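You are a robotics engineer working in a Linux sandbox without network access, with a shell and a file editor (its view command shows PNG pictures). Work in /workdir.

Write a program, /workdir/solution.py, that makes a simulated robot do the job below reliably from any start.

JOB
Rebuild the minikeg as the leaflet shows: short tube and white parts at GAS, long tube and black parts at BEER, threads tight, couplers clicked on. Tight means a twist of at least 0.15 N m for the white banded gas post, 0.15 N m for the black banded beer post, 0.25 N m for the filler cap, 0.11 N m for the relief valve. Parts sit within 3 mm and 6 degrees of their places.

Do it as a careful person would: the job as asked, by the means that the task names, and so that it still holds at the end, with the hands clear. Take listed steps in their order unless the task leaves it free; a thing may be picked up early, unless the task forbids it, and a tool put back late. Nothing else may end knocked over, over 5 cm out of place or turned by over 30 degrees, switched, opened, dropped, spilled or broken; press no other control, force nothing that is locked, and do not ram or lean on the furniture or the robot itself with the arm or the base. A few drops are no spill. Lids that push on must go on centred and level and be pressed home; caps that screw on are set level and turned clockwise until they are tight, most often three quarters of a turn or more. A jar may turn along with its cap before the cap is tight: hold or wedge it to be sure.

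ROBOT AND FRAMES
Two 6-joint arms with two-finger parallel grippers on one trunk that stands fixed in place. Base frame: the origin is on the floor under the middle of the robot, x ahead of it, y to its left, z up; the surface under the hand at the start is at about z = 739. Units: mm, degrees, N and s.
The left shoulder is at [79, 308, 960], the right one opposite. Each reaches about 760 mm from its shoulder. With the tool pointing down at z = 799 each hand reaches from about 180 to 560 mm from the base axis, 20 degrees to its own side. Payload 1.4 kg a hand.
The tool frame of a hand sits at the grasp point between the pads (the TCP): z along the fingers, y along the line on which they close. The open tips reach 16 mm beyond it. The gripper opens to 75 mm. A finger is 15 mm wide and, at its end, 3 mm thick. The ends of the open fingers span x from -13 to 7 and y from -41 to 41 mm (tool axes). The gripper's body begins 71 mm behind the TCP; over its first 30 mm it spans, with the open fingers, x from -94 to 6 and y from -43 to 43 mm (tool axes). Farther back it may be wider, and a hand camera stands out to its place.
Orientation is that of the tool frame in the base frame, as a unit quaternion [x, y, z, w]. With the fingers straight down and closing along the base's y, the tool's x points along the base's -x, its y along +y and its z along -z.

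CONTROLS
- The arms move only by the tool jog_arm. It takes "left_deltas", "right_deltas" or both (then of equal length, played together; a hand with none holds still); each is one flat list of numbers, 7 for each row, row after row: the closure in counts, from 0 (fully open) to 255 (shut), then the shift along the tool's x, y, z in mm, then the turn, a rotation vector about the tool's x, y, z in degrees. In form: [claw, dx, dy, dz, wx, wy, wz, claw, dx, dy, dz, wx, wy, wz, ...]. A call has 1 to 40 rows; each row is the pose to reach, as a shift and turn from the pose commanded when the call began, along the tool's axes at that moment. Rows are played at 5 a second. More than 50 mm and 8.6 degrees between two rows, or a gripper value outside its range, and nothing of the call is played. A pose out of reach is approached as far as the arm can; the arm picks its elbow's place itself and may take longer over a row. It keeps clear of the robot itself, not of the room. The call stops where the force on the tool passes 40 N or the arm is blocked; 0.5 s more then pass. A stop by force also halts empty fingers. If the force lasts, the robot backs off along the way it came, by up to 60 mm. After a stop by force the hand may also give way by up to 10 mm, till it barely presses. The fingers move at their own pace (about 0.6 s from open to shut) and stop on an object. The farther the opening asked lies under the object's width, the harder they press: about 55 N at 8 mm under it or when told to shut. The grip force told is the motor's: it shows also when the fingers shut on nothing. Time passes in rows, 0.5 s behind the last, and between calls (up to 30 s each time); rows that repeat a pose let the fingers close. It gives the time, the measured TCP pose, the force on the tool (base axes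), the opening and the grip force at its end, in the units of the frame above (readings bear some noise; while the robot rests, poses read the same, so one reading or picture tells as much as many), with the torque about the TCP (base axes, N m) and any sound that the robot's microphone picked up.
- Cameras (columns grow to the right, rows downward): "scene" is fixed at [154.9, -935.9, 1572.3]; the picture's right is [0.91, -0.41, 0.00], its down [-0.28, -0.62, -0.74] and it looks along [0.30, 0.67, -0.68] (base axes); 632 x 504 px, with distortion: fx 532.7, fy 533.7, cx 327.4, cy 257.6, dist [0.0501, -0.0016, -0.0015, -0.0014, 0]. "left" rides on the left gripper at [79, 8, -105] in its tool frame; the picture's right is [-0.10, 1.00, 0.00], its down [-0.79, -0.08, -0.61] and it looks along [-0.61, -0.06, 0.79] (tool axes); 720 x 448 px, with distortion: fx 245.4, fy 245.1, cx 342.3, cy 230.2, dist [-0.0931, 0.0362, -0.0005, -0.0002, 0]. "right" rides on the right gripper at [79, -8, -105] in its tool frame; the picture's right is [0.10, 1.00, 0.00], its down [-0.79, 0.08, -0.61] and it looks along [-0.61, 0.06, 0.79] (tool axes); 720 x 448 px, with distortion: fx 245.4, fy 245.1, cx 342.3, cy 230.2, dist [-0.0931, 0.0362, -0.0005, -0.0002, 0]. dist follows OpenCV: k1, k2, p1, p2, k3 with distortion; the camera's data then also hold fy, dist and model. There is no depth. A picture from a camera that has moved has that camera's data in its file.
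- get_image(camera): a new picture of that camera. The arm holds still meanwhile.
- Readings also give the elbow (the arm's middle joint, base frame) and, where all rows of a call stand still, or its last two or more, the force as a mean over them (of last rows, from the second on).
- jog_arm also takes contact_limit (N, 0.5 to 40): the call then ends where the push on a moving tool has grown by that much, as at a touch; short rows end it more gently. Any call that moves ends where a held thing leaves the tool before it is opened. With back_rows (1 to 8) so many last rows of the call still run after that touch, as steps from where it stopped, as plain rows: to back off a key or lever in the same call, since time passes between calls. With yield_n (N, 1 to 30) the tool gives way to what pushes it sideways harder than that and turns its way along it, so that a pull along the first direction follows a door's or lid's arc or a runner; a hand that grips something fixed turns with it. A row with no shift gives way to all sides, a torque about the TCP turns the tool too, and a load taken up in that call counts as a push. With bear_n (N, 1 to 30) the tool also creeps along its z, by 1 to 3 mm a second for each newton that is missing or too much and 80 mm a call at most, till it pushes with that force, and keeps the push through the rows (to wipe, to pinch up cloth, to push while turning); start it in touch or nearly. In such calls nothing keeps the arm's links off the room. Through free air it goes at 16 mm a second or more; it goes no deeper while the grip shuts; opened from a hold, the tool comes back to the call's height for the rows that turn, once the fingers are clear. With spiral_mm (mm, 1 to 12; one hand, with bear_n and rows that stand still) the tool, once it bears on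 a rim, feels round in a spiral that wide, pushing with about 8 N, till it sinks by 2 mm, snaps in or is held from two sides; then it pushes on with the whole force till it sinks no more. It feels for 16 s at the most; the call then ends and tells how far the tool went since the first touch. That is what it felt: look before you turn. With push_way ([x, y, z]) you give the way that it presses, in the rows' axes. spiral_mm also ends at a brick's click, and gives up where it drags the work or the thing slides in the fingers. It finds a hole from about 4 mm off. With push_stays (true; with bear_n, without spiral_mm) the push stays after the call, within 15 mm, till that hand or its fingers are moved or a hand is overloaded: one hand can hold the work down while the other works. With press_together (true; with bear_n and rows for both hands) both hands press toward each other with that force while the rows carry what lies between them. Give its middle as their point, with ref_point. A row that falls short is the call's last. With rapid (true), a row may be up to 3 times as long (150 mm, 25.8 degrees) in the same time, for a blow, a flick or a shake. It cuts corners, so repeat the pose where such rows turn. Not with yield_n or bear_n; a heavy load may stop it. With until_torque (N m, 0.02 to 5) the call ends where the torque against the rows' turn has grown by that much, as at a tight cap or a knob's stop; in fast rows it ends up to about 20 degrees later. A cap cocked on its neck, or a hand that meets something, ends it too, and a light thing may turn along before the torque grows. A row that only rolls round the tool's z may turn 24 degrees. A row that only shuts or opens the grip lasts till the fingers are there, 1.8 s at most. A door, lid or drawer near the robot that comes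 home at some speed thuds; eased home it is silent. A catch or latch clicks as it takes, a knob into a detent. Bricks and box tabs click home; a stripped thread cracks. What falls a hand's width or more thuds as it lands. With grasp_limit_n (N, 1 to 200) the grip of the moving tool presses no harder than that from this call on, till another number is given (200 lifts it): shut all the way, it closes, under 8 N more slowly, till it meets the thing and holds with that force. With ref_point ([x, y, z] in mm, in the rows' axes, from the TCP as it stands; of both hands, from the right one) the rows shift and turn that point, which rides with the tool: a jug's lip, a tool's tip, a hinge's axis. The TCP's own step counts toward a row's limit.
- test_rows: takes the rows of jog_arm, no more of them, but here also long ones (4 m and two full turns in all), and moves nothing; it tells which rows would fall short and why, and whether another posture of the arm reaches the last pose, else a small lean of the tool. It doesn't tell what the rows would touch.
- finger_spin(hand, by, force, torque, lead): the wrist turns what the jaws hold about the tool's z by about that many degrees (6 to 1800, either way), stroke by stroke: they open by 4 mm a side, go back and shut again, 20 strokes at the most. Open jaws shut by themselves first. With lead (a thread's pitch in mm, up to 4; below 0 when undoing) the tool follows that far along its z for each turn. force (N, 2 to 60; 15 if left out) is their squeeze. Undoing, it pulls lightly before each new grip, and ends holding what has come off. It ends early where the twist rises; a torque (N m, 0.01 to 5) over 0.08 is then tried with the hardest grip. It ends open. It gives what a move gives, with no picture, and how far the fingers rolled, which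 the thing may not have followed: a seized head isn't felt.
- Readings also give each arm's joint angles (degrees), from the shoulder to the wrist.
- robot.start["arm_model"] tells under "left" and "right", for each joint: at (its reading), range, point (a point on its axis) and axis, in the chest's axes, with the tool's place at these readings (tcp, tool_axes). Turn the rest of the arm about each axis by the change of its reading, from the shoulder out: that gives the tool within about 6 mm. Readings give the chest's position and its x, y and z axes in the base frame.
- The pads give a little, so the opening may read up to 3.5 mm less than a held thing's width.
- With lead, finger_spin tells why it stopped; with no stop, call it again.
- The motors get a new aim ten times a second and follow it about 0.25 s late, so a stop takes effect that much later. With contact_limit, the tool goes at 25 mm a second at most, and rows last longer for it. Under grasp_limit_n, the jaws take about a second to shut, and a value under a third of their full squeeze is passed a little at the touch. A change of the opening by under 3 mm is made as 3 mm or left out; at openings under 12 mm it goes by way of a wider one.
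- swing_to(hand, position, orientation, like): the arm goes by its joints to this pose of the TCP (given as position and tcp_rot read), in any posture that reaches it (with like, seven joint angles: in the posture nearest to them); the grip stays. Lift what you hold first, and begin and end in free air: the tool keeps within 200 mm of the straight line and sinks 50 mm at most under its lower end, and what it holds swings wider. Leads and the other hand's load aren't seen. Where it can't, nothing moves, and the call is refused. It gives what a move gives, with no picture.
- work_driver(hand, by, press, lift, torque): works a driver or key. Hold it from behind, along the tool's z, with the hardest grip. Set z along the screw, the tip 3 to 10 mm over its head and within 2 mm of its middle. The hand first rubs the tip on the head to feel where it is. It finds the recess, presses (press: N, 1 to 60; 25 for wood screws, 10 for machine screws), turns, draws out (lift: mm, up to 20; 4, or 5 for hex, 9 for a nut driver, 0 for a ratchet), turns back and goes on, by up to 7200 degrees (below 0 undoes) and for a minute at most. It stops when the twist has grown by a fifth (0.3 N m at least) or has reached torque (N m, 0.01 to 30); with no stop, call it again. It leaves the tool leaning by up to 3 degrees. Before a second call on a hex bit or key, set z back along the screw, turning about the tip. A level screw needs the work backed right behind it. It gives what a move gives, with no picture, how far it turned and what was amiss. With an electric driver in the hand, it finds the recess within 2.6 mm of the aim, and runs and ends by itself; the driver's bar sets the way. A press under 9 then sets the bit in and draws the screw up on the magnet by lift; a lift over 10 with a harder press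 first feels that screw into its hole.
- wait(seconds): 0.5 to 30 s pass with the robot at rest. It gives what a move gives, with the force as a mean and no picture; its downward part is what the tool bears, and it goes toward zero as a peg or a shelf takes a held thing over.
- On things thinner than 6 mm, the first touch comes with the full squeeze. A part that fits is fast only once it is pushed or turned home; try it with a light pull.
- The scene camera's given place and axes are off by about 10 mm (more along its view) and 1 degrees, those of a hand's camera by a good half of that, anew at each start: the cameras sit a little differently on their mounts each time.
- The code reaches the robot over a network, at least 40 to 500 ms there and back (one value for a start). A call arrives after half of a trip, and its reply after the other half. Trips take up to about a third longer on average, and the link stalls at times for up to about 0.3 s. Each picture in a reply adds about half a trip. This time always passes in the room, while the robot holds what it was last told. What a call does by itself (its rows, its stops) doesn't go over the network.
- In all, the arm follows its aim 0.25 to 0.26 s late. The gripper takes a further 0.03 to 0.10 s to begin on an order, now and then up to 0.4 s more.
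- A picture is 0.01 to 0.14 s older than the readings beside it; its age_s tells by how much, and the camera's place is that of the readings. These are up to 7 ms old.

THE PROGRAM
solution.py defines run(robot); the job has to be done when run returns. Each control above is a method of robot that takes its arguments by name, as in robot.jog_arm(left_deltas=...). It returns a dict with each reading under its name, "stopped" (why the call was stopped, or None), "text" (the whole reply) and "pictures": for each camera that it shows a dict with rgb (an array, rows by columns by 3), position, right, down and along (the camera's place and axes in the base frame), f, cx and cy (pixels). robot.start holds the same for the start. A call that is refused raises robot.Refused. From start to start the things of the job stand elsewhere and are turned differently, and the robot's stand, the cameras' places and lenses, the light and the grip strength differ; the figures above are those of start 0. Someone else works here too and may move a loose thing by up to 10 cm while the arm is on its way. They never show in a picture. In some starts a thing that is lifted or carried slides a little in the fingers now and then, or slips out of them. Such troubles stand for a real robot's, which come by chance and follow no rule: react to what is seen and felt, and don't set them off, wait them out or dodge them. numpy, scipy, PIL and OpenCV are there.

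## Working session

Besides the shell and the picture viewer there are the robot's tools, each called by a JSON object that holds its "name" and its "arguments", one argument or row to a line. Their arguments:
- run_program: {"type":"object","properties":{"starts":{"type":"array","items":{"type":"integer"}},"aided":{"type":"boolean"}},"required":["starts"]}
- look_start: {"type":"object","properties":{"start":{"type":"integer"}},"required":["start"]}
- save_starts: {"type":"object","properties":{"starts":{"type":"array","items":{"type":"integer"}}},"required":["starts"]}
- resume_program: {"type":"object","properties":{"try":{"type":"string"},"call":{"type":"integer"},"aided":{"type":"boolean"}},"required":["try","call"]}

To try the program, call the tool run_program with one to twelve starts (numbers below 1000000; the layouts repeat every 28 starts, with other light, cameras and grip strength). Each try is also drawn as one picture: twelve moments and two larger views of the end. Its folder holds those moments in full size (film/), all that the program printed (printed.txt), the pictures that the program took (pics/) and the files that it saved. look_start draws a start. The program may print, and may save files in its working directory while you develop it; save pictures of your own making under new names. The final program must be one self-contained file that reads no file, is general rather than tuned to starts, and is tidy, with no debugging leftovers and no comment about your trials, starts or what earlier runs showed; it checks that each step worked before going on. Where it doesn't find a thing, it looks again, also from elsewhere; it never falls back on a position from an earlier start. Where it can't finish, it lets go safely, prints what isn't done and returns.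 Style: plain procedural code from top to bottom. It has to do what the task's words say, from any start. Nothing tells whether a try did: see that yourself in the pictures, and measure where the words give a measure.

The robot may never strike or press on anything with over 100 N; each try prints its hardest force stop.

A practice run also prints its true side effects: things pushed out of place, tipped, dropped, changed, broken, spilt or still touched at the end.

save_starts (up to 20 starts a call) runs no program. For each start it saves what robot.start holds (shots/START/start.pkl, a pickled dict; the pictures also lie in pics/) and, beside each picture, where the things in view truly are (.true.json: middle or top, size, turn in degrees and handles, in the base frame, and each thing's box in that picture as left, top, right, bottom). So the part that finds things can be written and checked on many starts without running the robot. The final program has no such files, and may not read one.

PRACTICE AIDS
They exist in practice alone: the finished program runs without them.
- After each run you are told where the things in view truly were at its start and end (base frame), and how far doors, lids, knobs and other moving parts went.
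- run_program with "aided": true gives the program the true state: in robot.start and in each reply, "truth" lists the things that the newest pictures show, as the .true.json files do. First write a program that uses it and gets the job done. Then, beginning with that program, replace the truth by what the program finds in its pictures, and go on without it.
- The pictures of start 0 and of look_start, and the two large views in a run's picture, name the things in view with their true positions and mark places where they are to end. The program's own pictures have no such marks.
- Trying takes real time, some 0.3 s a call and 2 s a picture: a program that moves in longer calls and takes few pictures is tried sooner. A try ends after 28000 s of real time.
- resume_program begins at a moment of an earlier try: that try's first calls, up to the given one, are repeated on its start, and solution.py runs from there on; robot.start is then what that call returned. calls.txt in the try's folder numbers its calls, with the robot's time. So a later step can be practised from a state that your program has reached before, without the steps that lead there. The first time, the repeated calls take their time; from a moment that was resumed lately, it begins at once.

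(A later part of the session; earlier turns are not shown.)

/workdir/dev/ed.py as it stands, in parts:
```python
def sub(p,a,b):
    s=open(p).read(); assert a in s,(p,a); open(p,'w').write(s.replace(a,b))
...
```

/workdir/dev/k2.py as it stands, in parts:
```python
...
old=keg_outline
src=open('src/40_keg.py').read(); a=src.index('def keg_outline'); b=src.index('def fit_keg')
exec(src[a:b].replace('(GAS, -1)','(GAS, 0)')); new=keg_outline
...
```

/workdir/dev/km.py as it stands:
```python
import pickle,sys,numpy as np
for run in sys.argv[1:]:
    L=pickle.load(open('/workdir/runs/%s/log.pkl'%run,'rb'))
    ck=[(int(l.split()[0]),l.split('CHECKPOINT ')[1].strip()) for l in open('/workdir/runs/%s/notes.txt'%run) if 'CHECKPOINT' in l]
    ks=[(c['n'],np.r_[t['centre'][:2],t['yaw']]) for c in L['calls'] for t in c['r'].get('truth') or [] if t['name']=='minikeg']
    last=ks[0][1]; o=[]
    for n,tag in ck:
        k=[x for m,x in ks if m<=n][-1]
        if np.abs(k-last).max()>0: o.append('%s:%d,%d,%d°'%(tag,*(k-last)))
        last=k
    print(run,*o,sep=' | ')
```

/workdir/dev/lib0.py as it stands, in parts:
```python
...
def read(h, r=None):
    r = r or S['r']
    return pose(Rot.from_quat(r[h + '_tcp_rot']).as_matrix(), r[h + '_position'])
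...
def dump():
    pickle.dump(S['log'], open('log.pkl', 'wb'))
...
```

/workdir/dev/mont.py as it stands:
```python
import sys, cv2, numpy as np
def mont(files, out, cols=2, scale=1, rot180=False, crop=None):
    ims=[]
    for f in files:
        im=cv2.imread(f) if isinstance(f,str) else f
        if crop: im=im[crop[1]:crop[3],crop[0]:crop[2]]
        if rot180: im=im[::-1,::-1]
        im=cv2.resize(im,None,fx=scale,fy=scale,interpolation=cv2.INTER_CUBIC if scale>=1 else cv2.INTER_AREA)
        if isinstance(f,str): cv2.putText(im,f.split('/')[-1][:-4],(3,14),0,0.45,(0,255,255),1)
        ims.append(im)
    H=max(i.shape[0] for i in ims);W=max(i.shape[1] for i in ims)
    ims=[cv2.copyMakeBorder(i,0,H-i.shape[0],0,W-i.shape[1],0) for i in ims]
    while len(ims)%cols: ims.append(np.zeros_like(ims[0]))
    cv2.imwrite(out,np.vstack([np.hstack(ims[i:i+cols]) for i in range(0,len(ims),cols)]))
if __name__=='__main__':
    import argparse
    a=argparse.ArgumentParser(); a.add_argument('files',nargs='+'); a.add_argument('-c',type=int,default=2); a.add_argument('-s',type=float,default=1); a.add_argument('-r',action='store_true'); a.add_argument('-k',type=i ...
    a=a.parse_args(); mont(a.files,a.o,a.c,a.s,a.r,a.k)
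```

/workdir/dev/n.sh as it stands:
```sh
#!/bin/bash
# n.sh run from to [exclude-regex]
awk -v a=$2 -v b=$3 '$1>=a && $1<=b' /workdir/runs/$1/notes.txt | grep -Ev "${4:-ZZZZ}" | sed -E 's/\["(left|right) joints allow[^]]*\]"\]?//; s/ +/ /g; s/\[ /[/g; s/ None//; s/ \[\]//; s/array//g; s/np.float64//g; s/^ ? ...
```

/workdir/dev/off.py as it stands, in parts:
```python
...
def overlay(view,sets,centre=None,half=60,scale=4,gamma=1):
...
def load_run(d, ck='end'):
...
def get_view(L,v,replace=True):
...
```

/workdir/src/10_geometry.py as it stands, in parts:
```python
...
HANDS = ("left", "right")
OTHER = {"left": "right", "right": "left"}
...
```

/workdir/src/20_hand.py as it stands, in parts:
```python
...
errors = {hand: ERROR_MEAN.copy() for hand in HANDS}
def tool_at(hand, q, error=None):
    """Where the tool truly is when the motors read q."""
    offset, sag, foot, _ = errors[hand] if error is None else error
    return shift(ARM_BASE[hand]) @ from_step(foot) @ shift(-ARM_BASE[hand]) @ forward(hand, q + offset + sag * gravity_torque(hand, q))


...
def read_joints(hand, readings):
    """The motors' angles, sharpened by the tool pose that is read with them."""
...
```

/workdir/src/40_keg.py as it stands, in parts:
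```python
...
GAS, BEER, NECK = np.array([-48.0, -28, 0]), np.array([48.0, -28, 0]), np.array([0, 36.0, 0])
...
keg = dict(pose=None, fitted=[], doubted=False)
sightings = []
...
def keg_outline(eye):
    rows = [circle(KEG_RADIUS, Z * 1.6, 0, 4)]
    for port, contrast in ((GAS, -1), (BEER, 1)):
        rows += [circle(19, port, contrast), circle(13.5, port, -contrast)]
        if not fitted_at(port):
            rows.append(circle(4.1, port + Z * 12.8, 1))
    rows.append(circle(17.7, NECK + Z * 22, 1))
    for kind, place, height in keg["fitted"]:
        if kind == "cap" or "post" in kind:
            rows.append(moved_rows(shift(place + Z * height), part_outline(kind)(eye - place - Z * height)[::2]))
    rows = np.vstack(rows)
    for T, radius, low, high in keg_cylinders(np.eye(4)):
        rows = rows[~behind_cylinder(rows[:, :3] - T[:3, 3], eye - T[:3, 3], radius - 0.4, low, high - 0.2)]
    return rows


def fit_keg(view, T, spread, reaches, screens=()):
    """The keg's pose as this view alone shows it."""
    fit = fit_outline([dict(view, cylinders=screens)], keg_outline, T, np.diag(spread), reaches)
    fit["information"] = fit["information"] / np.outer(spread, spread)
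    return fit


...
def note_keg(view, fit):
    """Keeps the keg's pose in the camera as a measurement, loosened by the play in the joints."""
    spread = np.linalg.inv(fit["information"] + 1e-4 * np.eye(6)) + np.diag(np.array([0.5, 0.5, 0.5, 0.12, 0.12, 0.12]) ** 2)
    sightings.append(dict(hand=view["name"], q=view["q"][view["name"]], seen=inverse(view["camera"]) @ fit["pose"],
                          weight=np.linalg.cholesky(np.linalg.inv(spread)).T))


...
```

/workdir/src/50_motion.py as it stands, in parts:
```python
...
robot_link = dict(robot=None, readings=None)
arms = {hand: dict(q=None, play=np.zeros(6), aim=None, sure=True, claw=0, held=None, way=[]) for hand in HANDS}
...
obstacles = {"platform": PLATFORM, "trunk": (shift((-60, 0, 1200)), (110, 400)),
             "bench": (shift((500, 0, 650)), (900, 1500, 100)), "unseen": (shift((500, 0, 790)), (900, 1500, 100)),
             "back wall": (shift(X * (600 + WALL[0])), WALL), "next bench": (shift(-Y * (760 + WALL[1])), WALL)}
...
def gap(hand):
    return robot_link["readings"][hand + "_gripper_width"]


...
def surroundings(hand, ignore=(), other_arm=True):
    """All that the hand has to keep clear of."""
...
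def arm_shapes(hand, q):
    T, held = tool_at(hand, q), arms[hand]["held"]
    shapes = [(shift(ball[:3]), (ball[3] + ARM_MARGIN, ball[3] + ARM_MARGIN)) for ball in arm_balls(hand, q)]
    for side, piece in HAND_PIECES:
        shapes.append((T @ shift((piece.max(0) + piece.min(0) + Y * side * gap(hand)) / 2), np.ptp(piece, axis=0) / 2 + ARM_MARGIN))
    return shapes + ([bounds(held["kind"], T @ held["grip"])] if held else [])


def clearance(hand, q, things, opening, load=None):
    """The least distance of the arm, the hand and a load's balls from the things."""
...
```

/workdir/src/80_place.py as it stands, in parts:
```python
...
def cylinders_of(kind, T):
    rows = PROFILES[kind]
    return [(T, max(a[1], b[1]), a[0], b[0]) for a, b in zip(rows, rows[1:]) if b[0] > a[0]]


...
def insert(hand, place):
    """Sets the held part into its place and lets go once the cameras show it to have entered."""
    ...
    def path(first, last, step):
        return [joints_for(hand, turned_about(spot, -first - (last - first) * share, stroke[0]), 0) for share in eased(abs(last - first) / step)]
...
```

```bash
cd /workdir && cat dev/ed.py && python3 - <<'EOF'
import sys; sys.path.insert(0,'dev')
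from ed import *
sub('src/40_keg.py','((GAS, -1), (BEER, 1))','((GAS, 0), (BEER, 1))')
EOF
grep -n "TROUBLE\|RELOC" runs/047_start47/notes.txt runs/047_start103/notes.txt runs/047_start24/notes.txt | cut -c1-200; grep anchor runs/047_start47/notes.txt | sed 's/\[/ /' | awk '($7*$7+$8*$8)>14' | cut -c1-120 | head -20
```

```text
def sub(p,a,b):
    s=open(p).read(); assert a in s,(p,a); open(p,'w').write(s.replace(a,b))
def between(p,a,b,new):
    s=open(p).read(); i=s.index(a); j=s.index(b,i) if b else len(s); open(p,'w').write(s[:i]+new+s[j:])
runs/047_start47/notes.txt:129: 246  557.0 RELOCATE [-0.2  -1.02 -1.75 -0.26 -0.13  0.1 ]
runs/047_start47/notes.txt:158: 318  720.4 TROUBLE the part doesn't lie as it seemed to
runs/047_start47/notes.txt:356: 658 1487.0 TROUBLE the valve doesn't go into its place
runs/047_start47/notes.txt:357: 679 1528.0 RELOCATE [ 0.66  1.26 -1.35  0.03  0.04 -0.4 ]
runs/047_start47/notes.txt:469: 868 1919.2 RELOCATE [ 0.64 -0.1  -0.83  0.07 -0.03  0.29]
runs/047_start103/notes.txt:132: 256  470.2 RELOCATE [-0.03 -0.11 -0.56 -0.12  0.14  0.12]
runs/047_start103/notes.txt:299: 575 1109.0 RELOCATE [ 0.67 -0.72 -0.14  0.23  0.13 -0.67]
runs/047_start103/notes.txt:321: 640 1230.1 RELOCATE [ 1.11  2.5  -0.36  0.14  0.01 -5.25]
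runs/047_start103/notes.txt:324: 645 1240.2 TROUBLE the part doesn't lie as it seemed to
runs/047_start103/notes.txt:328: 656 1256.1 TROUBLE out of reach for the right arm
runs/047_start103/notes.txt:332: 667 1275.8 TROUBLE the part doesn't lie as it seemed to
runs/047_start103/notes.txt:356: 729 1370.9 RELOCATE [-0.15  0.08 -0.3  -0.04 -0.14 -0.07]
runs/047_start103/notes.txt:441: 899 1645.2 RELOCATE [-0.    0.37 -1.36  0.29  0.18 -0.04]
runs/047_start24/notes.txt:368: 706 1367.2 TROUBLE the gas coupler sits too high
 219  512.4   anchor right 0.81 287   7.57 -3.73  0.34 -0.27  0.13 -0.05]
 223  518.7   anchor right 0.78 266   7.18 -2.6   0.22 -0.04  0.22  0.03]
 230  528.1   anchor right 0.78 255   7.17 -2.75  0.33 -0.09  0.27  0.08]
 234  533.8   anchor right 0.80 266   7.17 -2.64  0.22 -0.02  0.28  0.14]
 554 1280.3   anchor right 0.63 251   4.07 -1.1  -0.59 -0.11  0.3  -0.54]
 561 1290.4   anchor right 0.61 236   4.49 -1.55 -1.42  0.19  0.46 -0.71]
 572 1306.1   anchor right 0.59 236   4.96 -0.43 -2.86  0.34  0.39 -0.52]
 576 1320.5   anchor right 0.60 258   3.83 -0.23 -2.65  0.38  0.58 -0.58]
 631 1437.5   anchor right 0.58 259   3.8  -0.79 -1.46  0.42  0.48 -0.69]
 642 1452.3   anchor right 0.60 229   4.18 -1.17 -3.74  0.36  0.84 -0.4 ]
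 653 1468.1   anchor right 0.60 230   5.34 -0.27 -4.32  0.37  0.68 -0.27]
 657 1482.5   anchor right 0.60 274   5.37 -0.62 -2.2   0.63  0.48 -0.81]
 826 1846.4   anchor right 0.56 319   4.63 -1.81 -1.15  0.4   0.15  0.1 ]
 831 1852.9   anchor right 0.50 335   4.5  -2.69 -0.34  0.43  0.2  -0.11]
 839 1871.7   anchor right 0.52 340   3.49 -1.89 -0.75  0.45  0.42  0.29]
```

```bash
cd /workdir && python3 dev/km.py 047_start47 047_start103 047_start24; dev/n.sh 047_start47 300 330; echo; dev/n.sh 047_start47 530 720 "anchor left|pick|grasp" | head -90
```

```text
047_start47 | cap:0,0,-1° | in valve:0,1,1°
047_start103 | beer post:0,0,-1° | cap:1,2,-5° | valve:0,1,0°
047_start24 | gas post:-1,0,0° | beer post:1,0,-1° | cap:0,1,-1°
302 pick fit beer post 56.97 [2.98 -0.42 -1.16 0. 0.09 -0.31]
306 pick miss 1.26
307 at grasp [-0.98 -1.08 0.23 -1.19 -0.34 -0.07] width 24.40
313 PLAN beer post ('right', ([-48, 0]), (6.2)) ('right', ([-48, 0]), (6.2))
317 pick fit beer post 59.13 [1.27 22.74 -1.75 -0. 0.61 2.89]
318 TROUBLE the part doesn't lie as it seemed to
324 PLAN beer post ('right', ([-48, -12]), (6.6)) ('right', ([-48, -12]), (6.6))
327 pick fit beer post 53.65 [-1.63 -0.36 -0.62 -0. -0.73 -0.19]
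330 pick fit beer post 51.29 [-1.7 -0.43 -0.09 0. 0.37 0.3 ]

531 test 5 [0.0, 0.01, 0.64] [0.6, -2.8, 2.2] 4.15
531 turned 1086.64 52.50 [0.6, -2.8, 2.2] [0.0, 0.01, 0.64] True
533 TRUTH filler cap [0.67 35.73 8. ] tilt 0 yaw -11.00
536 anchor right 0.00 0 [0. 0. 0. 0. 0. 0.]
536 inspect cap 59/9.3 60/9.6
536 versus cap end [-0.7 36.01 9.58] tilt 0/0 err [-1.45 0.2 1.58]
536 CHECKPOINT cap
536 PLAN valve ('right', ([-48, -12]), (7.7)) ('right', ([-48, -12]), (7.7))
554 anchor right 0.63 251 [4.07 -1.1 -0.59 -0.11 0.3 -0.54]
554 held fit 275.71 [0.8 -0.5 -2.49 -0.21 -3.14 1.47]
554 versus valve end [-3.26 33.34 52.53] tilt 4/2 err [-0.04 -1.72 0.49]
561 anchor right 0.61 236 [4.49 -1.55 -1.42 0.19 0.46 -0.71]
561 held fit 281.90 [0.07 0.19 -0.24 -0.12 0.09 -0.06]
561 versus valve end [-0.26 37.18 43.42] tilt 1/3 err [0.33 -1.25 1.42]
570 lower 29 tip [0.3 1.68 43.92] axis [0.57 -1.33] F [1.3, -1.1, 6.5] w 19.20
572 anchor right 0.59 236 [4.96 -0.43 -2.86 0.34 0.39 -0.52]
572 held fit 277.82 [-0.1 -0.11 0.26 -0.12 0.15 -0.05]
572 versus valve end [-0.14 36.89 44.98] tilt 1/4 err [0.3 0.46 0.97]
574 felt tip [0.97 1.21 43.52] axis [-0.42 -1.45] F [-2.1, -1.9, 2.3] w 19.20
576 anchor right 0.60 258 [3.83 -0.23 -2.65 0.38 0.58 -0.58]
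576 held fit 284.02 [0.05 0.1 -0.1 -0.19 0.1 -0.05]
576 versus valve end [2.12 37.07 43.5 ] tilt 2/4 err [0.29 -0.02 1.5 ]
584 anchor right 0.62 196 [3.47 -1.22 -1.28 0.09 0.34 -0.66]
584 held fit 274.50 [0.18 -0.18 0.39 0.15 0.07 0.21]
584 versus valve end [-0.26 36.86 49.67] tilt 0/2 err [0.41 0.37 0.67]
588 anchor right 0.63 224 [3.16 -0.89 -0.92 0.18 0.34 -0.63]
588 held fit 276.37 [-0.12 -0.09 0.1 0.04 0.48 0.11]
588 versus valve end [0.03 36.41 40.28] tilt 1/2 err [0.77 -0.1 1.28]
593 lower 29 tip [0.39 1.21 39.59] axis [0.14 -0.98] F [2.3, -0.3, 5.0] w 19.20
595 anchor right 0.63 224 [3.6 -0.1 -1.79 0.09 0.21 -0.48]
595 held fit 280.05 [0.04 0.12 -0.19 0.35 0.79 -0.04]
595 versus valve end [0.17 36.5 40.7 ] tilt 2/3 err [0.02 -0.04 0.69]
597 felt tip [2.57 0.87 38.05] axis [-0.55 -1.17] F [4.5, -1.0, 2.1] w 19.20
599 anchor right 0.61 252 [2.79 0.82 -1.69 0.03 0.29 -0.44]
599 held fit 280.28 [-0.03 -0.12 0.2 -0.12 -0.06 -0.04]
599 versus valve end [3.3 35.98 37.94] tilt 1/3 err [0.51 -0.67 0.94]
607 anchor right 0.65 213 [2.81 -0.24 -1.23 0.14 0.31 -0.62]
607 held fit 283.88 [-0.6 0.18 0.48 0.05 -1.23 -0.03]
607 versus valve end [0.32 37.1 47.69] tilt 1/1 err [0.45 0.11 0.68]
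613 anchor right 0.63 238 [2.97 -1.24 -0.61 0.14 0.31 -0.73]
613 held fit 287.44 [0.22 0.03 -0.14 0.26 1.52 -0.02]
613 versus valve end [-0.86 37.32 38.17] tilt 1/2 err [0.2 -0.53 0.17]
617 lower 29 tip [0.61 0.55 34.56] axis [-1.56 0.03] F [0.0, -0.2, 2.9] w 19.20
619 anchor right 0.63 260 [3.5 -0.48 -1.53 0.09 0.25 -0.57]
619 held fit 300.19 [-0.21 -0.02 0.4 0.08 0.89 -0.09]
619 versus valve end [0.11 36.2 35.19] tilt 2/3 err [0.35 -0.44 0.19]
621 felt tip [1.79 1.04 35.14] axis [-0.47 -0.7 ] F [5.3, 1.1, 2.2] w 19.20
623 anchor right 0.60 264 [2.74 0.29 -1.69 0.13 0.4 -0.54]
623 held fit 298.16 [0.07 -0.02 -0.11 0.22 -0.4 0. ]
623 versus valve end [2.45 36.1 35.36] tilt 1/2 err [0.04 0.67 0.36]
631 anchor right 0.58 259 [3.8 -0.79 -1.46 0.42 0.48 -0.69]
631 held fit 269.69 [0.53 -0.24 -0.63 0.28 -3.18 0.09]
631 versus valve end [-0.05 35.82 51.3 ] tilt 3/1 err [0.27 0.34 1.27]
642 anchor right 0.60 229 [4.18 -1.17 -3.74 0.36 0.84 -0.4 ]
642 held fit 273.80 [-0.24 0.11 0.49 0.1 0.94 0.09]
642 versus valve end [-0.5 37.25 45.75] tilt 2/5 err [0.36 0.35 1.74]
651 lower 29 tip [1.41 1.33 47.41] axis [2.3 -2.84] F [2.9, -0.3, 7.9] w 19.20
653 anchor right 0.60 230 [5.34 -0.27 -4.32 0.37 0.68 -0.27]
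653 held fit 272.72 [-0.11 -0.02 -0.05 0.1 0.26 -0.09]
653 versus valve end [0.34 36.5 47.8 ] tilt 4/6 err [-0.24 -0.06 0.76]
655 felt tip [2.89 0.18 44.13] axis [-0.29 -1.44] F [3.3, -1.3, 4.5] w 19.20
657 anchor right 0.60 274 [5.37 -0.62 -2.2 0.63 0.48 -0.81]
657 held fit 275.31 [0.28 0.01 -0.33 -0.02 0.27 -0.05]
657 versus valve end [2.94 36.56 42.62] tilt 1/4 err [0.36 -0.15 1.61]
658 TROUBLE the valve doesn't go into its place
679 RELOCATE [0.66 1.26 -1.35 0.03 0.04 -0.4 ]
679 PLAN valve ('right', ([-48, 0]), (6.9)) ('right', ([-48, 0]), (6.9))
694 anchor right 0.56 513 [-1.09 1.26 -0.66 0.12 -0.3 -0.09]
694 held fit 245.86 [0. -0.12 0.73 -0.26 -0.41 -0.29]
694 versus valve end [1.71 33.91 48.97] tilt 1/1 err [0.51 0.39 0.97]
697 anchor right 0.56 523 [-1.02 1.4 -0.69 0.11 -0.33 -0. ]
697 held fit 250.63 [0.09 0.07 -0.47 -0.47 -0.67 -1.19]
697 versus valve end [-0.82 35.5 38.6 ] tilt 2/1 err [0.62 0.17 0.59]
706 lower 29 tip [-0.07 -0.35 31.49] axis [1.62 0.01] F [-1.2, 1.2, 2.0] w 19.60
708 anchor right 0.57 522 [-0.32 0.82 -0.37 0.01 -0.46 0.11]
708 held fit 242.92 [-0.12 0.05 -0.02 0.03 0.25 -0.13]
708 versus valve end [-0.73 36.13 31.17] tilt 2/0 err [-0.63 0.11 1.16]
712 anchor right 0.57 517 [-0.31 0.77 -1. 0.01 -0.18 0.04]
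712 inspect valve 285/31.2 285/31.2
712 versus valve end [-0.65 35.68 31.19] tilt 2/0 err [-0.5 -0.14 1.18]
712 CHECKPOINT in valve
712 stroke right 14 10.00
719 turned 194.67 19.60 [-1.5, -1.3, 0.6] [-0.03, 0.09, 0.11] False
```

```bash
cd /workdir && dev/n.sh 047_start103 575 690 "anchor left|test"; echo;  dev/n.sh 047_start24 665 740 "anchor"
```

```text
575 RELOCATE [0.67 -0.72 -0.14 0.23 0.13 -0.67]
575 stroke left 14 10.00
582 turned 194.44 53.20 [-2.6, 2.1, 0.5] [-0.42, -0.6, 0.08] False
584 TRUTH filler cap [0.35 36.69 13. ] tilt 0 yaw -142.00
588 turned 388.94 52.20 [-6.7, 4.8, 0.2] [-0.3, -0.6, 0.01] False
590 TRUTH filler cap [-0.58 35.73 12. ] tilt 0 yaw 23.00
594 turned 582.98 53.40 [-5.2, 4.7, -0.2] [-0.31, -0.56, 0.08] False
596 TRUTH filler cap [-0.29 36.69 11. ] tilt 0 yaw -171.00
599 turned 777.21 52.20 [-5.3, 4.1, -1.7] [-0.31, -0.66, 0.04] False
601 TRUTH filler cap [-0.29 36.69 10. ] tilt 0 yaw -5.00
605 turned 971.35 52.70 [-2.7, 3.6, -0.3] [-0.33, -0.64, 0.05] False
607 TRUTH filler cap [-0.29 36.69 9. ] tilt 0 yaw 161.00
611 turned 1087.56 52.10 [-2.7, 3.3, -0.9] [-0.22, 0.13, -0.09] True
613 TRUTH filler cap [0.03 36.4 8. ] tilt 0 yaw 45.00
618 turned 1090.21 52.40 [4.8, -3.5, 1.5] [0.35, 0.4, 0.49] True
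620 TRUTH filler cap [-0.27 36.14 8. ] tilt 0 yaw 43.00
623 anchor right 0.00 0 [0. 0. 0. 0. 0. 0.]
623 inspect cap 58/8.6 59/9.0
623 versus cap end [-0.31 35.72 8.96] tilt 1/0 err [-0.24 -0.39 0.96]
623 CHECKPOINT cap
640 RELOCATE [1.11 2.5 -0.36 0.14 0.01 -5.25]
640 PLAN valve ('right', ([-48, 0]), (7.3)) ('right', ([-48, 0]), (7.3))
644 pick fit valve 131.21 [-5.32 21.03 -4.11 0. -0.25 13.64]
645 TROUBLE the part doesn't lie as it seemed to
650 PLAN valve ('right', ([-48, -12]), (8.8)) ('right', ([-48, -12]), (8.8))
653 pick fit valve 116.43 [-1.89 6.01 -1.1 0. -0.24 1.15]
656 pick fit valve 113.33 [-0.87 6.28 -0.3 -0. 0.02 1.44]
656 TROUBLE out of reach for the right arm
661 PLAN valve (None, np.int64(0), inf) ('right', ([-46., -23., 5., 2., -5., -0.]), (6.7))
664 pick fit valve 129.76 [-5.51 -11.93 -1.11 0. -0.07 -1.93]
667 pick fit valve 136.15 [-2.28 -2.07 -0.29 -0. -0.24 0.36]
667 TROUBLE the part doesn't lie as it seemed to
673 PLAN valve ('right', ([-42, -12]), (8.4)) ('right', ([-42, -12]), (8.4))
676 pick fit valve 119.18 [1.92 7.19 -0.48 -0. 0.09 1.26]
679 pick fit valve 113.43 [0.42 4. -0.25 0. 0.08 0.03]
682 pick miss 1.08
683 at grasp [-1.31 -0.06 -1.11 -0.05 0.21 -0.24] width 19.80
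690 anchor right 0.67 180 [4.3 -3.66 -1.56 -0.25 0.62 -0.05]
690 held fit 277.57 [0.06 0.08 -2.31 0.04 2.77 -0.04]
690 versus valve end [-4.45 37.78 51.22] tilt 3/2 err [-0.34 -0.06 -0.8 ]

668 PLAN gas coupler ('right', ([-48, 0]), (6.1)) ('right', ([-48, 0]), (6.1))
671 pick fit gas coupler 54.54 [-2.03 0.65 1.13 -0. 0.14 -0.7 ]
674 pick fit gas coupler 49.80 [1.51 0.34 -0.12 -0. -0.41 -0.25]
677 pick miss 0.59
678 at grasp [-0.38 -0.31 -0.36 -0. 0.17 0.03] width 26.00
685 held fit 48.06 [-0.84 0.2 2.24 0.32 3.39 0.22]
685 versus gas coupler end [-47.53 -28.29 51.85] tilt 3/1 err [-0.18 1.26 1.32]
691 held fit 49.86 [-0.12 -0.03 0.27 -0.05 0.18 -0.14]
691 versus gas coupler end [-48.7 -27.61 44.15] tilt 1/3 err [0.28 1.6 0.65]
695 lower 31 tip [0.83 1.35 39.18] axis [-1.02 -1.1 ] F [-0.2, -0.4, 2.8] w 26.00
697 held fit 51.80 [0.1 0.03 -0.38 -0.11 -0.19 -0.07]
697 versus gas coupler end [-47.13 -26.29 39.78] tilt 1/2 err [0.06 1.17 1.27]
699 felt tip [0.84 2.01 34.29] axis [-0.19 -0.65] F [1.8, 0.8, -0.3] w 26.00
701 held fit 42.26 [0.01 -0.03 0.25 -0.01 0.07 -0.01]
701 versus gas coupler end [-47.34 -26.16 32.99] tilt 1/3 err [0.23 1.62 0.49]
702 lower 25 tip [0.23 1.55 26.57] axis [-0.57 -0.55] F [-0.2, 2.1, 1.6] w 26.00
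706 inspect gas coupler 28/28.0 29/39.8
706 versus gas coupler end [-49.6 -26.32 39.79] tilt 5/0 err [-0.97 -0.73 13.17]
706 TROUBLE the gas coupler sits too high
713 PLAN gas coupler ('right', ([15, 0]), (5.1)) ('right', ([15, 0]), (5.1))
716 pick fit gas coupler 64.00 [-5.12 -0.08 -4.9 0.31 -5.45 0. ]
719 pick fit gas coupler 47.98 [-2.52 0.88 -5.42 0.19 0.02 0. ]
722 pick miss 0.29
723 at grasp [0.21 -0.04 0.07 -0.08 -0.13 0.08] width 25.50
730 held fit 64.40 [-6.17 -0.56 12.79 0.77 3.14 -1.62]
730 versus gas coupler end [-42.81 -30.96 43.61] tilt 3/1 err [-0.41 0.16 0.06]
735 held fit 70.25 [0.01 -0.02 0.07 0.02 -0.19 -0.06]
735 versus gas coupler end [-47.93 -28.26 44.01] tilt 0/2 err [0.41 0.51 0.51]
736 lower 31 tip [-1. 0.09 30.52] axis [-0.01 0.06] F [-1.5, -0.9, 0.3] w 25.20
738 held fit 40.27 [-0.28 -0.05 0.25 -0. 0.74 -0.13]
738 versus gas coupler end [-49.05 -28. 30.67] tilt 1/2 err [0.38 -0.1 0.17]
739 lower 25 tip [-0.35 0.06 26.66] axis [0.52 -0.19] F [1.0, -0.6, 2.5] w 25.20
```

```bash
cd /workdir && cat dev/cl.py; python3 dev/cl.py 047_start47 552 575 right; python3 dev/cl.py 047_start47 214 236 right | tail -8; python3 dev/cl.py 047_start103 642 668 right
```

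```text
# cl.py run from to hand : calls with tool pose relative to first (tool axes y; base xyz)
exec(open('/workdir/dev/off.py').read())
L=load_run(sys.argv[1]); a,b=int(sys.argv[2]),int(sys.argv[3]); h=sys.argv[4]; T0=None
for c,d in zip(L['calls'],L['calls'][1:]):
    r=c['r']
    if a<=c['n']<=b and 'clock' in r and c['name']!='get_image':
        q=read_joints(h,r); T=tool_at(h,q)@shift(Z*12); T0=T if T0 is None else T0
        print(c['n'],'%.1f'%r['clock'],' '.join('%s=%s'%(k[:5],v) for k,v in c['kw'].items()),(T-T0)[:3,3].round(1),'y %.1f'%((T-T0)[:3,3]@T0[:3,1]),'lead',(d['aim'][h]-q).round(1),'w',r[h+'_gripper_width'],r[h+'_grip_force'],'F',r[h+'_force'],r['stopped'] or '',r.get('heard') or '')
552 1280.3 left_=10 rapid=True [0. 0. 0.] y 0.0 lead [ 0.2  0.4  1.  -0.6 -0.9  0.3] w 19.2 42.9 F [1.2, -0.5, 1.4]  
555 1285.1 right=5 [  4.8   0.7 -11. ] y 4.2 lead [-0.1  1.   0.4 -0.4 -0.5 -0.3] w 19.2 42.3 F [-4.0, -0.2, 2.3]  
556 1286.4 right=2 [  5.2   1.1 -10.1] y 4.8 lead [ 0.   1.   0.4 -0.4 -0.   0. ] w 19.2 42.4 F [-5.0, -2.3, 2.3]  
557 1287.7 right=2 [ 4.8  1.5 -9.6] y 4.7 lead [-0.   1.2  0.3  0.3 -0.1  0. ] w 19.2 42.8 F [-3.9, -1.3, 2.7]  
558 1289.0 right=2 [ 4.8  1.4 -9.7] y 4.7 lead [-0.   1.4  0.3  0.2  0.3 -0. ] w 19.2 42.7 F [-4.2, -1.1, 3.3]  
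559 1290.4 right=2 [ 4.3  1.6 -9.8] y 4.4 lead [-0.1  1.5  0.5 -0.1  0.4  0.1] w 19.2 42.9 F [-2.5, -1.5, 2.6]  
562 1294.6 right=2 [  4.6   1.4 -10.1] y 4.5 lead [-0.   1.6  0.4 -0.4  0.9  0.1] w 19.2 42.4 F [-5.3, -1.8, 3.5]  
563 1295.9 right=2 [  4.5   1.5 -10.1] y 4.5 lead [-0.   1.6  0.5 -0.8  1.5  0. ] w 19.2 43.1 F [-4.8, -3.3, 4.3]  
564 1297.2 right=2 [  4.7   1.3 -10.2] y 4.5 lead [ 0.   1.7  0.4 -1.   2.   0.1] w 19.2 42.7 F [-5.5, -2.4, 3.5]  
565 1298.5 right=2 [  4.8   1.2 -10.1] y 4.5 lead [ 0.   1.5  1.  -2.   2.3  0.5] w 19.2 42.8 F [-5.6, -2.4, 4.5]  
566 1299.8 right=2 [  5.5   0.9 -10.2] y 4.9 lead [ 0.1  1.7  0.8 -2.   2.6  0.3] w 19.2 42.1 F [-2.2, -2.0, 5.7]  
567 1301.2 right=2 [  5.1   0.5 -10.9] y 4.3 lead [ 0.   1.9  0.7 -1.7  2.7  0.5] w 19.2 42.9 F [-8.7, -2.0, 5.1]  
568 1302.5 right=2 [  5.5   0.9 -11.2] y 4.9 lead [ 0.   2.1  0.5 -1.6  2.8  0.3] w 19.2 42.2 F [-2.7, -1.8, 5.0]  
569 1303.8 right=2 [  5.    0.7 -10.7] y 4.4 lead [-0.   2.2  0.6 -0.2  2.9  0.3] w 19.2 42.4 F [-0.1, -1.0, 6.1]  
570 1306.1 right=7 [ 5.2  1.9 -9.3] y 5.3 lead [ 0.1  1.6  1.5 -2.3  1.4  0.2] w 19.2 42.4 F [1.3, -1.1, 6.5]  
573 1317.8 right=40 [ 6.7  4.  -9.4] y 7.8 lead [ 0.8  0.5  1.5 -2.2  1.1  0.3] w 19.2 42.9 F [8.0, 0.7, 2.9]  
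574 1320.5 right=9 [  5.9   2.5 -10. ] y 6.2 lead [ 0.5  0.8  1.1 -1.7  1.2  0.7] w 19.2 42.4 F [-2.1, -1.9, 2.3]  
225 523.3 left_=2 [ 218.4  374.6 -170.2] y 401.6 lead [ 0.2  0.9 -0.5 -0.4 -0.3 -0.3] w 75.1 0.1 F [-4.9, -2.2, -1.3]  
226 524.6 left_=2 [ 218.4  374.6 -170.2] y 401.6 lead [ 0.2  0.9 -0.5 -0.4 -0.3 -0.3] w 75.1 0.0 F [-4.6, -1.6, -1.2]  
227 525.9 left_=2 [ 218.4  374.6 -170.2] y 401.6 lead [ 0.2  0.9 -0.5 -0.4 -0.3 -0.3] w 75.1 0.0 F [-4.1, -1.6, -0.6]  
228 528.1 left_=6 [ 218.4  374.6 -170.2] y 401.6 lead [ 0.2  0.9 -0.5 -0.4 -0.3 -0.3] w 75.1 0.1 F [-5.3, -1.1, -0.5]  
231 531.5 left_=1 [ 218.4  374.6 -170.2] y 401.6 lead [ 0.2  0.9 -0.5 -0.4 -0.3 -0.3] w 75.1 0.1 F [-5.1, -3.2, -0.7]  
232 533.8 left_=7 [ 218.4  374.6 -170.2] y 401.6 lead [ 0.2  0.9 -0.5 -0.4 -0.3 -0.3] w 75.1 0.1 F [-5.1, -2.4, -0.8]  
235 539.1 right=13 rapid=True [-1.5 -1.6  1.1] y -2.1 lead [-0.1 -0.6  0.6  0.3  0.4  0.3] w 75.1 0.1 F [1.4, -1.3, 4.3]  
236 540.5 left_=1 [-1.5 -1.6  1.1] y -2.1 lead [-0.2 -0.5  0.6  0.3  0.4  0.3] w 75.1 0.1 F [0.9, -0.5, 3.2]  
642 1234.4 right=1 [0. 0. 0.] y 0.0 lead [-0.3 -0.9  0.4  1.  -0.6 -0.1] w 74.9 0.0 F [3.0, -1.0, 2.0]  
643 1238.3 right=16 rapid=True [ 370.2  383.  -277.8] y 518.6 lead [ 0.5  0.1  0.3 -1.2 -0.7 -0.3] w 74.9 0.1 F [-7.3, -1.7, 1.1]  
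645 1240.2 right=1 [ 370.   383.4 -278.3] y 518.7 lead [ 0.5  0.1  0.3 -1.2 -0.5  0.1] w 34.9 0.0 F [-6.6, -1.1, 1.3]  
646 1241.0 left_=1 [ 369.9  383.4 -278.3] y 518.6 lead [ 0.5  0.1  0.3 -1.2 -0.5  0.1] w 34.9 0.0 F [-6.7, -2.2, 0.2]  
647 1241.8 left_=1 [ 370.   383.4 -278.3] y 518.7 lead [ 0.5  0.1  0.3 -1.2 -0.5  0.1] w 34.9 0.1 F [-7.1, -2.3, 0.4]  
648 1242.6 right=1 [ 369.8  380.3 -278.6] y 516.5 lead [ 0.3 -0.2  0.5 -0.8  0.1  0.2] w 34.9 0.0 F [-8.3, -1.8, 0.0]  
649 1243.6 right=1 [ 370.4  380.3 -278.5] y 517.0 lead [ 0.3 -0.3  0.6 -0.9 -0.   0.2] w 49.0 0.0 F [-2.8, -0.9, 1.6]  
650 1247.4 right=16 rapid=True [-7.1 -3.6  0.9] y -7.7 lead [ 0.1 -0.8  0.6  0.5 -0.   0.9] w 49.0 0.1 F [3.3, 0.0, 2.1]  
651 1248.5 right=1 [-7.4 -3.6  0.5] y -7.9 lead [ 0.1 -0.8  0.5  0.5 -0.1  0.8] w 74.9 0.1 F [2.2, -0.7, 2.2]  
652 1252.5 right=17 rapid=True [ 384.9  382.4 -279.9] y 529.3 lead [ 0.4  1.4 -1.5 -0.2 -0.5 -0.1] w 74.9 0.0 F [-9.3, -2.9, -0.2]  
654 1254.5 right=1 [ 386.1  383.2 -279.3] y 530.8 lead [ 0.4  1.4 -1.5  0.2 -0.4 -0.2] w 38.9 0.0 F [-2.3, -0.2, 1.4]  
655 1256.1 right=5 [ 394.8  395.7 -297.6] y 544.8 lead [ 0.5  0.1  0.3 -0.2 -0.2  0.4] w 38.9 0.0 F [-12.3, -3.5, 1.2]  
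657 1257.8 left_=1 [ 395.5  395.9 -297.2] y 545.5 lead [ 0.6 -0.4  1.3 -0.7 -0.2  0.3] w 38.9 0.0 F [-7.2, -3.5, 0.6]  
658 1258.6 left_=1 [ 395.6  395.9 -297.1] y 545.6 lead [ 0.6 -0.4  1.3 -0.7 -0.2  0.3] w 38.9 0.1 F [-7.2, -2.6, 0.6]  
659 1259.4 right=1 [ 396.8  393.6 -297.4] y 545.0 lead [ 0.2 -0.2  0.3 -0.1 -0.1  0.2] w 38.9 0.1 F [-10.0, -3.0, 0.5]  
660 1260.4 right=1 [ 397.   393.8 -297.7] y 545.2 lead [ 0.2 -0.1  0.   0.1 -0.1  0.1] w 52.9 0.2 F [4.7, 1.9, 0.2]  
661 1264.4 right=17 rapid=True [-6.4  0.8 -0.7] y -4.4 lead [-0.5 -0.2 -0.1  0.7  0.1  0.5] w 52.9 0.0 F [2.7, -1.5, 2.9]  
662 1268.4 right=1 [-6.6  1.2 -0.8] y -4.3 lead [-0.5 -0.2 -0.1  0.6  0.1  0.3] w 74.9 0.0 F [2.9, -1.1, 1.7]  
663 1272.5 right=17 rapid=True [ 394.3  394.8 -277.2] y 544.6 lead [ 0.3  0.1  0.3 -1.2 -0.5 -0.3] w 74.9 0.1 F [-0.4, -1.0, 1.1]  
665 1274.2 right=1 [ 394.3  395.2 -276.7] y 545.0 lead [ 0.4  0.1  0.2 -1.  -0.2 -0.1] w 41.9 0.0 F [-3.1, -0.7, 0.6]  
666 1275.8 right=5 [ 379.8  407.2 -301.2] y 540.7 lead [ 0.5 -1.1  0.5 -0.7  0.6  0.7] w 41.9 0.0 F [6.6, 1.7, -1.7]  
668 1277.5 left_=1 [ 379.8  407.2 -301.3] y 540.7 lead [ 0.5 -1.1  0.5 -0.7  0.6  0.7] w 41.9 0.0 F [7.7, 2.1, -1.7]  
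```

```bash
cd /workdir && cat > dev/c1.py <<'EOF'
# c1.py run ck hand n... : joints and clearance by obstacle
exec(open('/workdir/dev/off.py').read())
L=load_run(sys.argv[1],sys.argv[2]); h=sys.argv[3]
print(errors[h])
for n in map(int,sys.argv[4:]):
    r=[c['r'] for c in L['calls'] if c['n']<=n and 'clock' in c['r']][-1]; robot_link['readings']=r
    for s in HANDS: arms[s]['q']=read_joints(s,r)
    q=arms[h]['q']; th=dict({k:[v] for k,v in obstacles.items()},other=arm_shapes(OTHER[h],arms[OTHER[h]]['q']),keg=surroundings(h,tuple(obstacles),False)[1:])
    o=sorted((round(float(clearance(h,q,v,gap(h)))),k) for k,v in th.items())
    print(n,q.round(1),tool_at(h,q)[:3,3].round(0),o[:3],[l for l in r['text'].split('\n') if 'allow' in l or 'short' in l][:1])
EOF
python3 dev/c1.py 047_start47 cap right 552 555 570 593 617 651 219; python3 dev/c1.py 047_start103 cap right 643 652 655 663 666;  grep -h "platform" runs/047*/notes.txt; python3 - <<'EOF'
exec(open('/workdir/dev/off.py').read())
L=load_run('047_start47','cap'); mont([overlay(get_view(L,n),[],scale=1) for n in (571,572)],'tmp/a.png',2)
EOF
```

```text
[[ -2.33   0.02  -0.29   7.09  -0.62   3.22]
 [  0.     0.04   0.09   0.14   0.22   0.  ]
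 [  2.8   -5.81  -3.96   0.23  -0.43  -0.  ]
 [ -2.59   1.31 -15.33  -0.41  -0.01  -0.07]]
552 [ 31.6  37.8  81.5  64.7 -46.3  72.2] [324.  13. 946.] [(20, 'keg'), (21, 'other'), (60, 'back wall')] ["left joints allow a turn about the tool's z of: [160.0, -80.0]"]
555 [ 30.6  40.4  82.3  62.6 -49.7  69.9] [329.  13. 934.] [(5, 'keg'), (15, 'other'), (60, 'back wall')] ["right joints allow a turn about the tool's z of: [40.0, -190.0]"]
570 [ 30.4  41.9  80.6  64.7 -51.3  68.5] [330.  14. 935.] [(6, 'keg'), (14, 'other'), (60, 'back wall')] ["right joints allow a turn about the tool's z of: [40.0, -190.0]"]
593 [ 30.4  36.9  88.7  55.3 -50.9  75.9] [328.  13. 932.] [(3, 'keg'), (34, 'other'), (60, 'back wall')] ["right joints allow a turn about the tool's z of: [40.0, -200.0]"]
617 [ 30.9  35.5  90.1  53.  -48.5  76.3] [326.  13. 928.] [(2, 'keg'), (60, 'back wall'), (60, 'beer coupler')] ["right joints allow a turn about the tool's z of: [40.0, -200.0]"]
651 [ 29.8  43.3  79.3  66.6 -53.3  67. ] [332.  13. 938.] [(6, 'keg'), (60, 'back wall'), (60, 'beer coupler')] ["right joints allow a turn about the tool's z of: [50.0, -190.0]"]
219 [ 26.6  38.   69.1  59.2 -25.3 -28.6] [423. -82. 914.] [(15, 'keg'), (25, 'other'), (60, 'back wall')] ["right joints allow a turn about the tool's z of: [150.0, -90.0]"]
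[[-2.37  0.23  0.5   6.47 -0.37  3.  ]
 [ 0.    0.06  0.11  0.03  0.33  0.  ]
 [ 2.99 -5.79 -1.54  0.8  -0.37 -0.  ]
 [-1.67  5.54 -5.11  0.08  0.55 -0.23]]
643 [ 19.   60.1  57.4  32.3 -35.4 -58.9] [577. -80. 800.] [(38, 'bench'), (38, 'valve'), (44, 'gas coupler')] ["right joints allow a turn about the tool's z of: [180.0, -50.0]"]
652 [ 18.3  67.3  43.4  41.4 -36.4 -62.4] [592. -81. 798.] [(30, 'valve'), (36, 'bench'), (42, 'gas coupler')] ["right joints allow a turn about the tool's z of: [20.0, -50.0]"]
655 [ 19.2  77.3  27.3  47.9 -36.6 -62.4] [602. -68. 780.] [(7, 'valve'), (18, 'bench'), (27, 'gas coupler')] ["right joints allow a turn about the tool's z of: [0.0, -50.0]"]
663 [ 20.4  58.9  61.9  19.6 -31.  -51.4] [600. -68. 801.] [(16, 'valve'), (35, 'bench'), (43, 'gas coupler')] ["right joints allow a turn about the tool's z of: [170.0, -60.0]"]
666 [ 22.3  58.8  67.9  12.8 -29.1 -47.7] [585. -56. 777.] [(-2, 'valve'), (13, 'bench'), (34, 'gas coupler')] ["right joints allow a turn about the tool's z of: [170.0, -70.0]"]
  66   84.8 platform 0.31 914 [-2.33  0.   -0.34  0.    0.   -1.78]
  60   74.2 platform 0.28 746 [ 9.32  0.   -1.28  0.    0.   -0.4 ]
  64   89.5 platform 0.48 659 [-6.77  0.   -1.77  0.    0.   -1.52]
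  64  110.3 platform 0.31 1148 [ 0.04  0.    2.69  0.    0.   -2.05]
  64  115.8 platform 0.49 660 [ 5.46  0.   -1.92  0.    0.    0.28]
```

View /workdir/tmp/a.png

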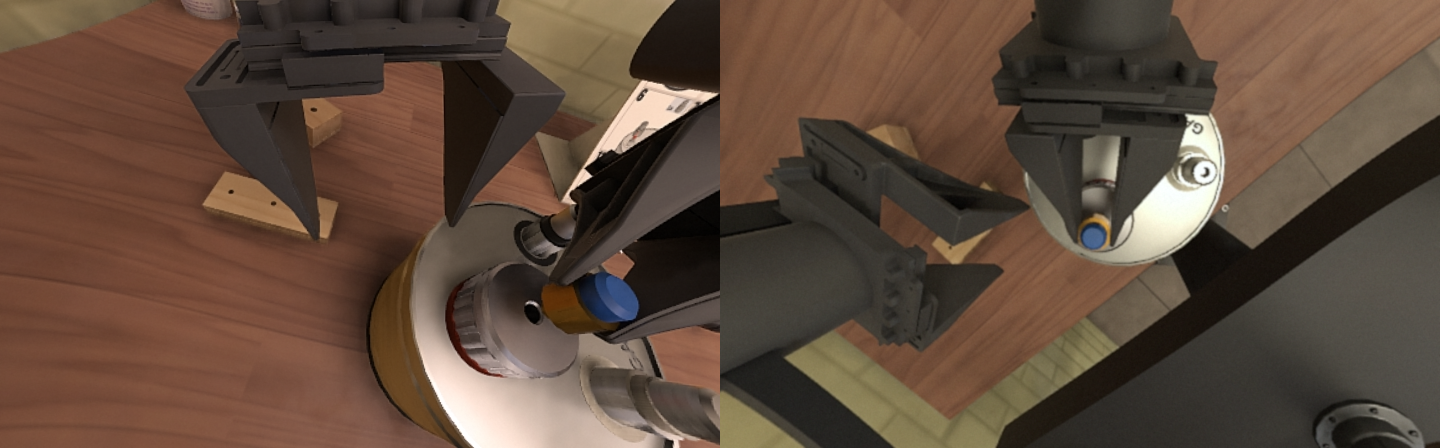

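```bash
cd /workdir && cat > dev/e1.py <<'EOF'
# collect all keg sightings of runs (with the true keg motion) -> tmp/sight_<run>.pkl
exec(open('/workdir/dev/off.py').read())
for run in sys.argv[1:]:
    L=load_run(run,'survey'); E={h:errors[h].copy() for h in HANDS}; K0=keg['pose'].copy(); fing=[s for s in sightings if s['q'] is None]
    ns={int(l.split()[0]):l.split('CHECKPOINT ')[1].strip() for l in open('runs/%s/notes.txt'%run) if 'CHECKPOINT' in l}
    stop=min([n for n,t in ns.items() if t=='in gas post']+[9999]); nsurvey=min(ns)
    out=[]
    for v in L['views']:
        if v['name']=='scene' or v['n']>stop: continue
        errors.update(E); keg.update(pose=K0,fitted=v['keg']['fitted'])
        w=get_view(L,v); held=[(h,x) for h,x in v['held'].items() if x]
        scr=[c for h,x in held for c in cylinders_of(x['kind'],tool_at(h,v['q'][h])@x['grip'])]
        f=max([fit_keg(w,K0,[4,4,4,1,1,1],(12,5,2,1.5),scr) for _ in range(2)],key=lambda f:f['match'])
        if f['match']>0.6 and f['points']>150:
            f=fit_keg(w,f['pose'],[15,15,15,4,4,4],(3,2,1.5),scr); sightings.clear(); note_keg(w,f); out.append(dict(sightings[0],n=v['n'],match=f['match'],held=v['held'][v['name']] is not None))
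    pickle.dump(dict(S=out,F=fing,E=E,K=K0,nsurvey=nsurvey),open('tmp/sight_%s.pkl'%run,'wb')); print(run,len(out),flush=True)
EOF
(python3 dev/e1.py 047_start47 047_start103 047_start23 047_start24 047_start66 040_start19 040_start26 040_start5 & python3 dev/e1.py 040_start8 040_start25 040_start27 038_start15 038_start16 038_start17 038_start18 038_start20 038_start21 038_start22; wait)
```

```text
040_start8 58
047_start47 58
047_start103 54
040_start25 56
047_start23 73
040_start27 73
047_start24 57
038_start15 56
038_start16 58
038_start17 59
047_start66 99
038_start18 55
040_start19 73
038_start20 66
040_start26 56
038_start21 53
040_start5 65
038_start22 59
```

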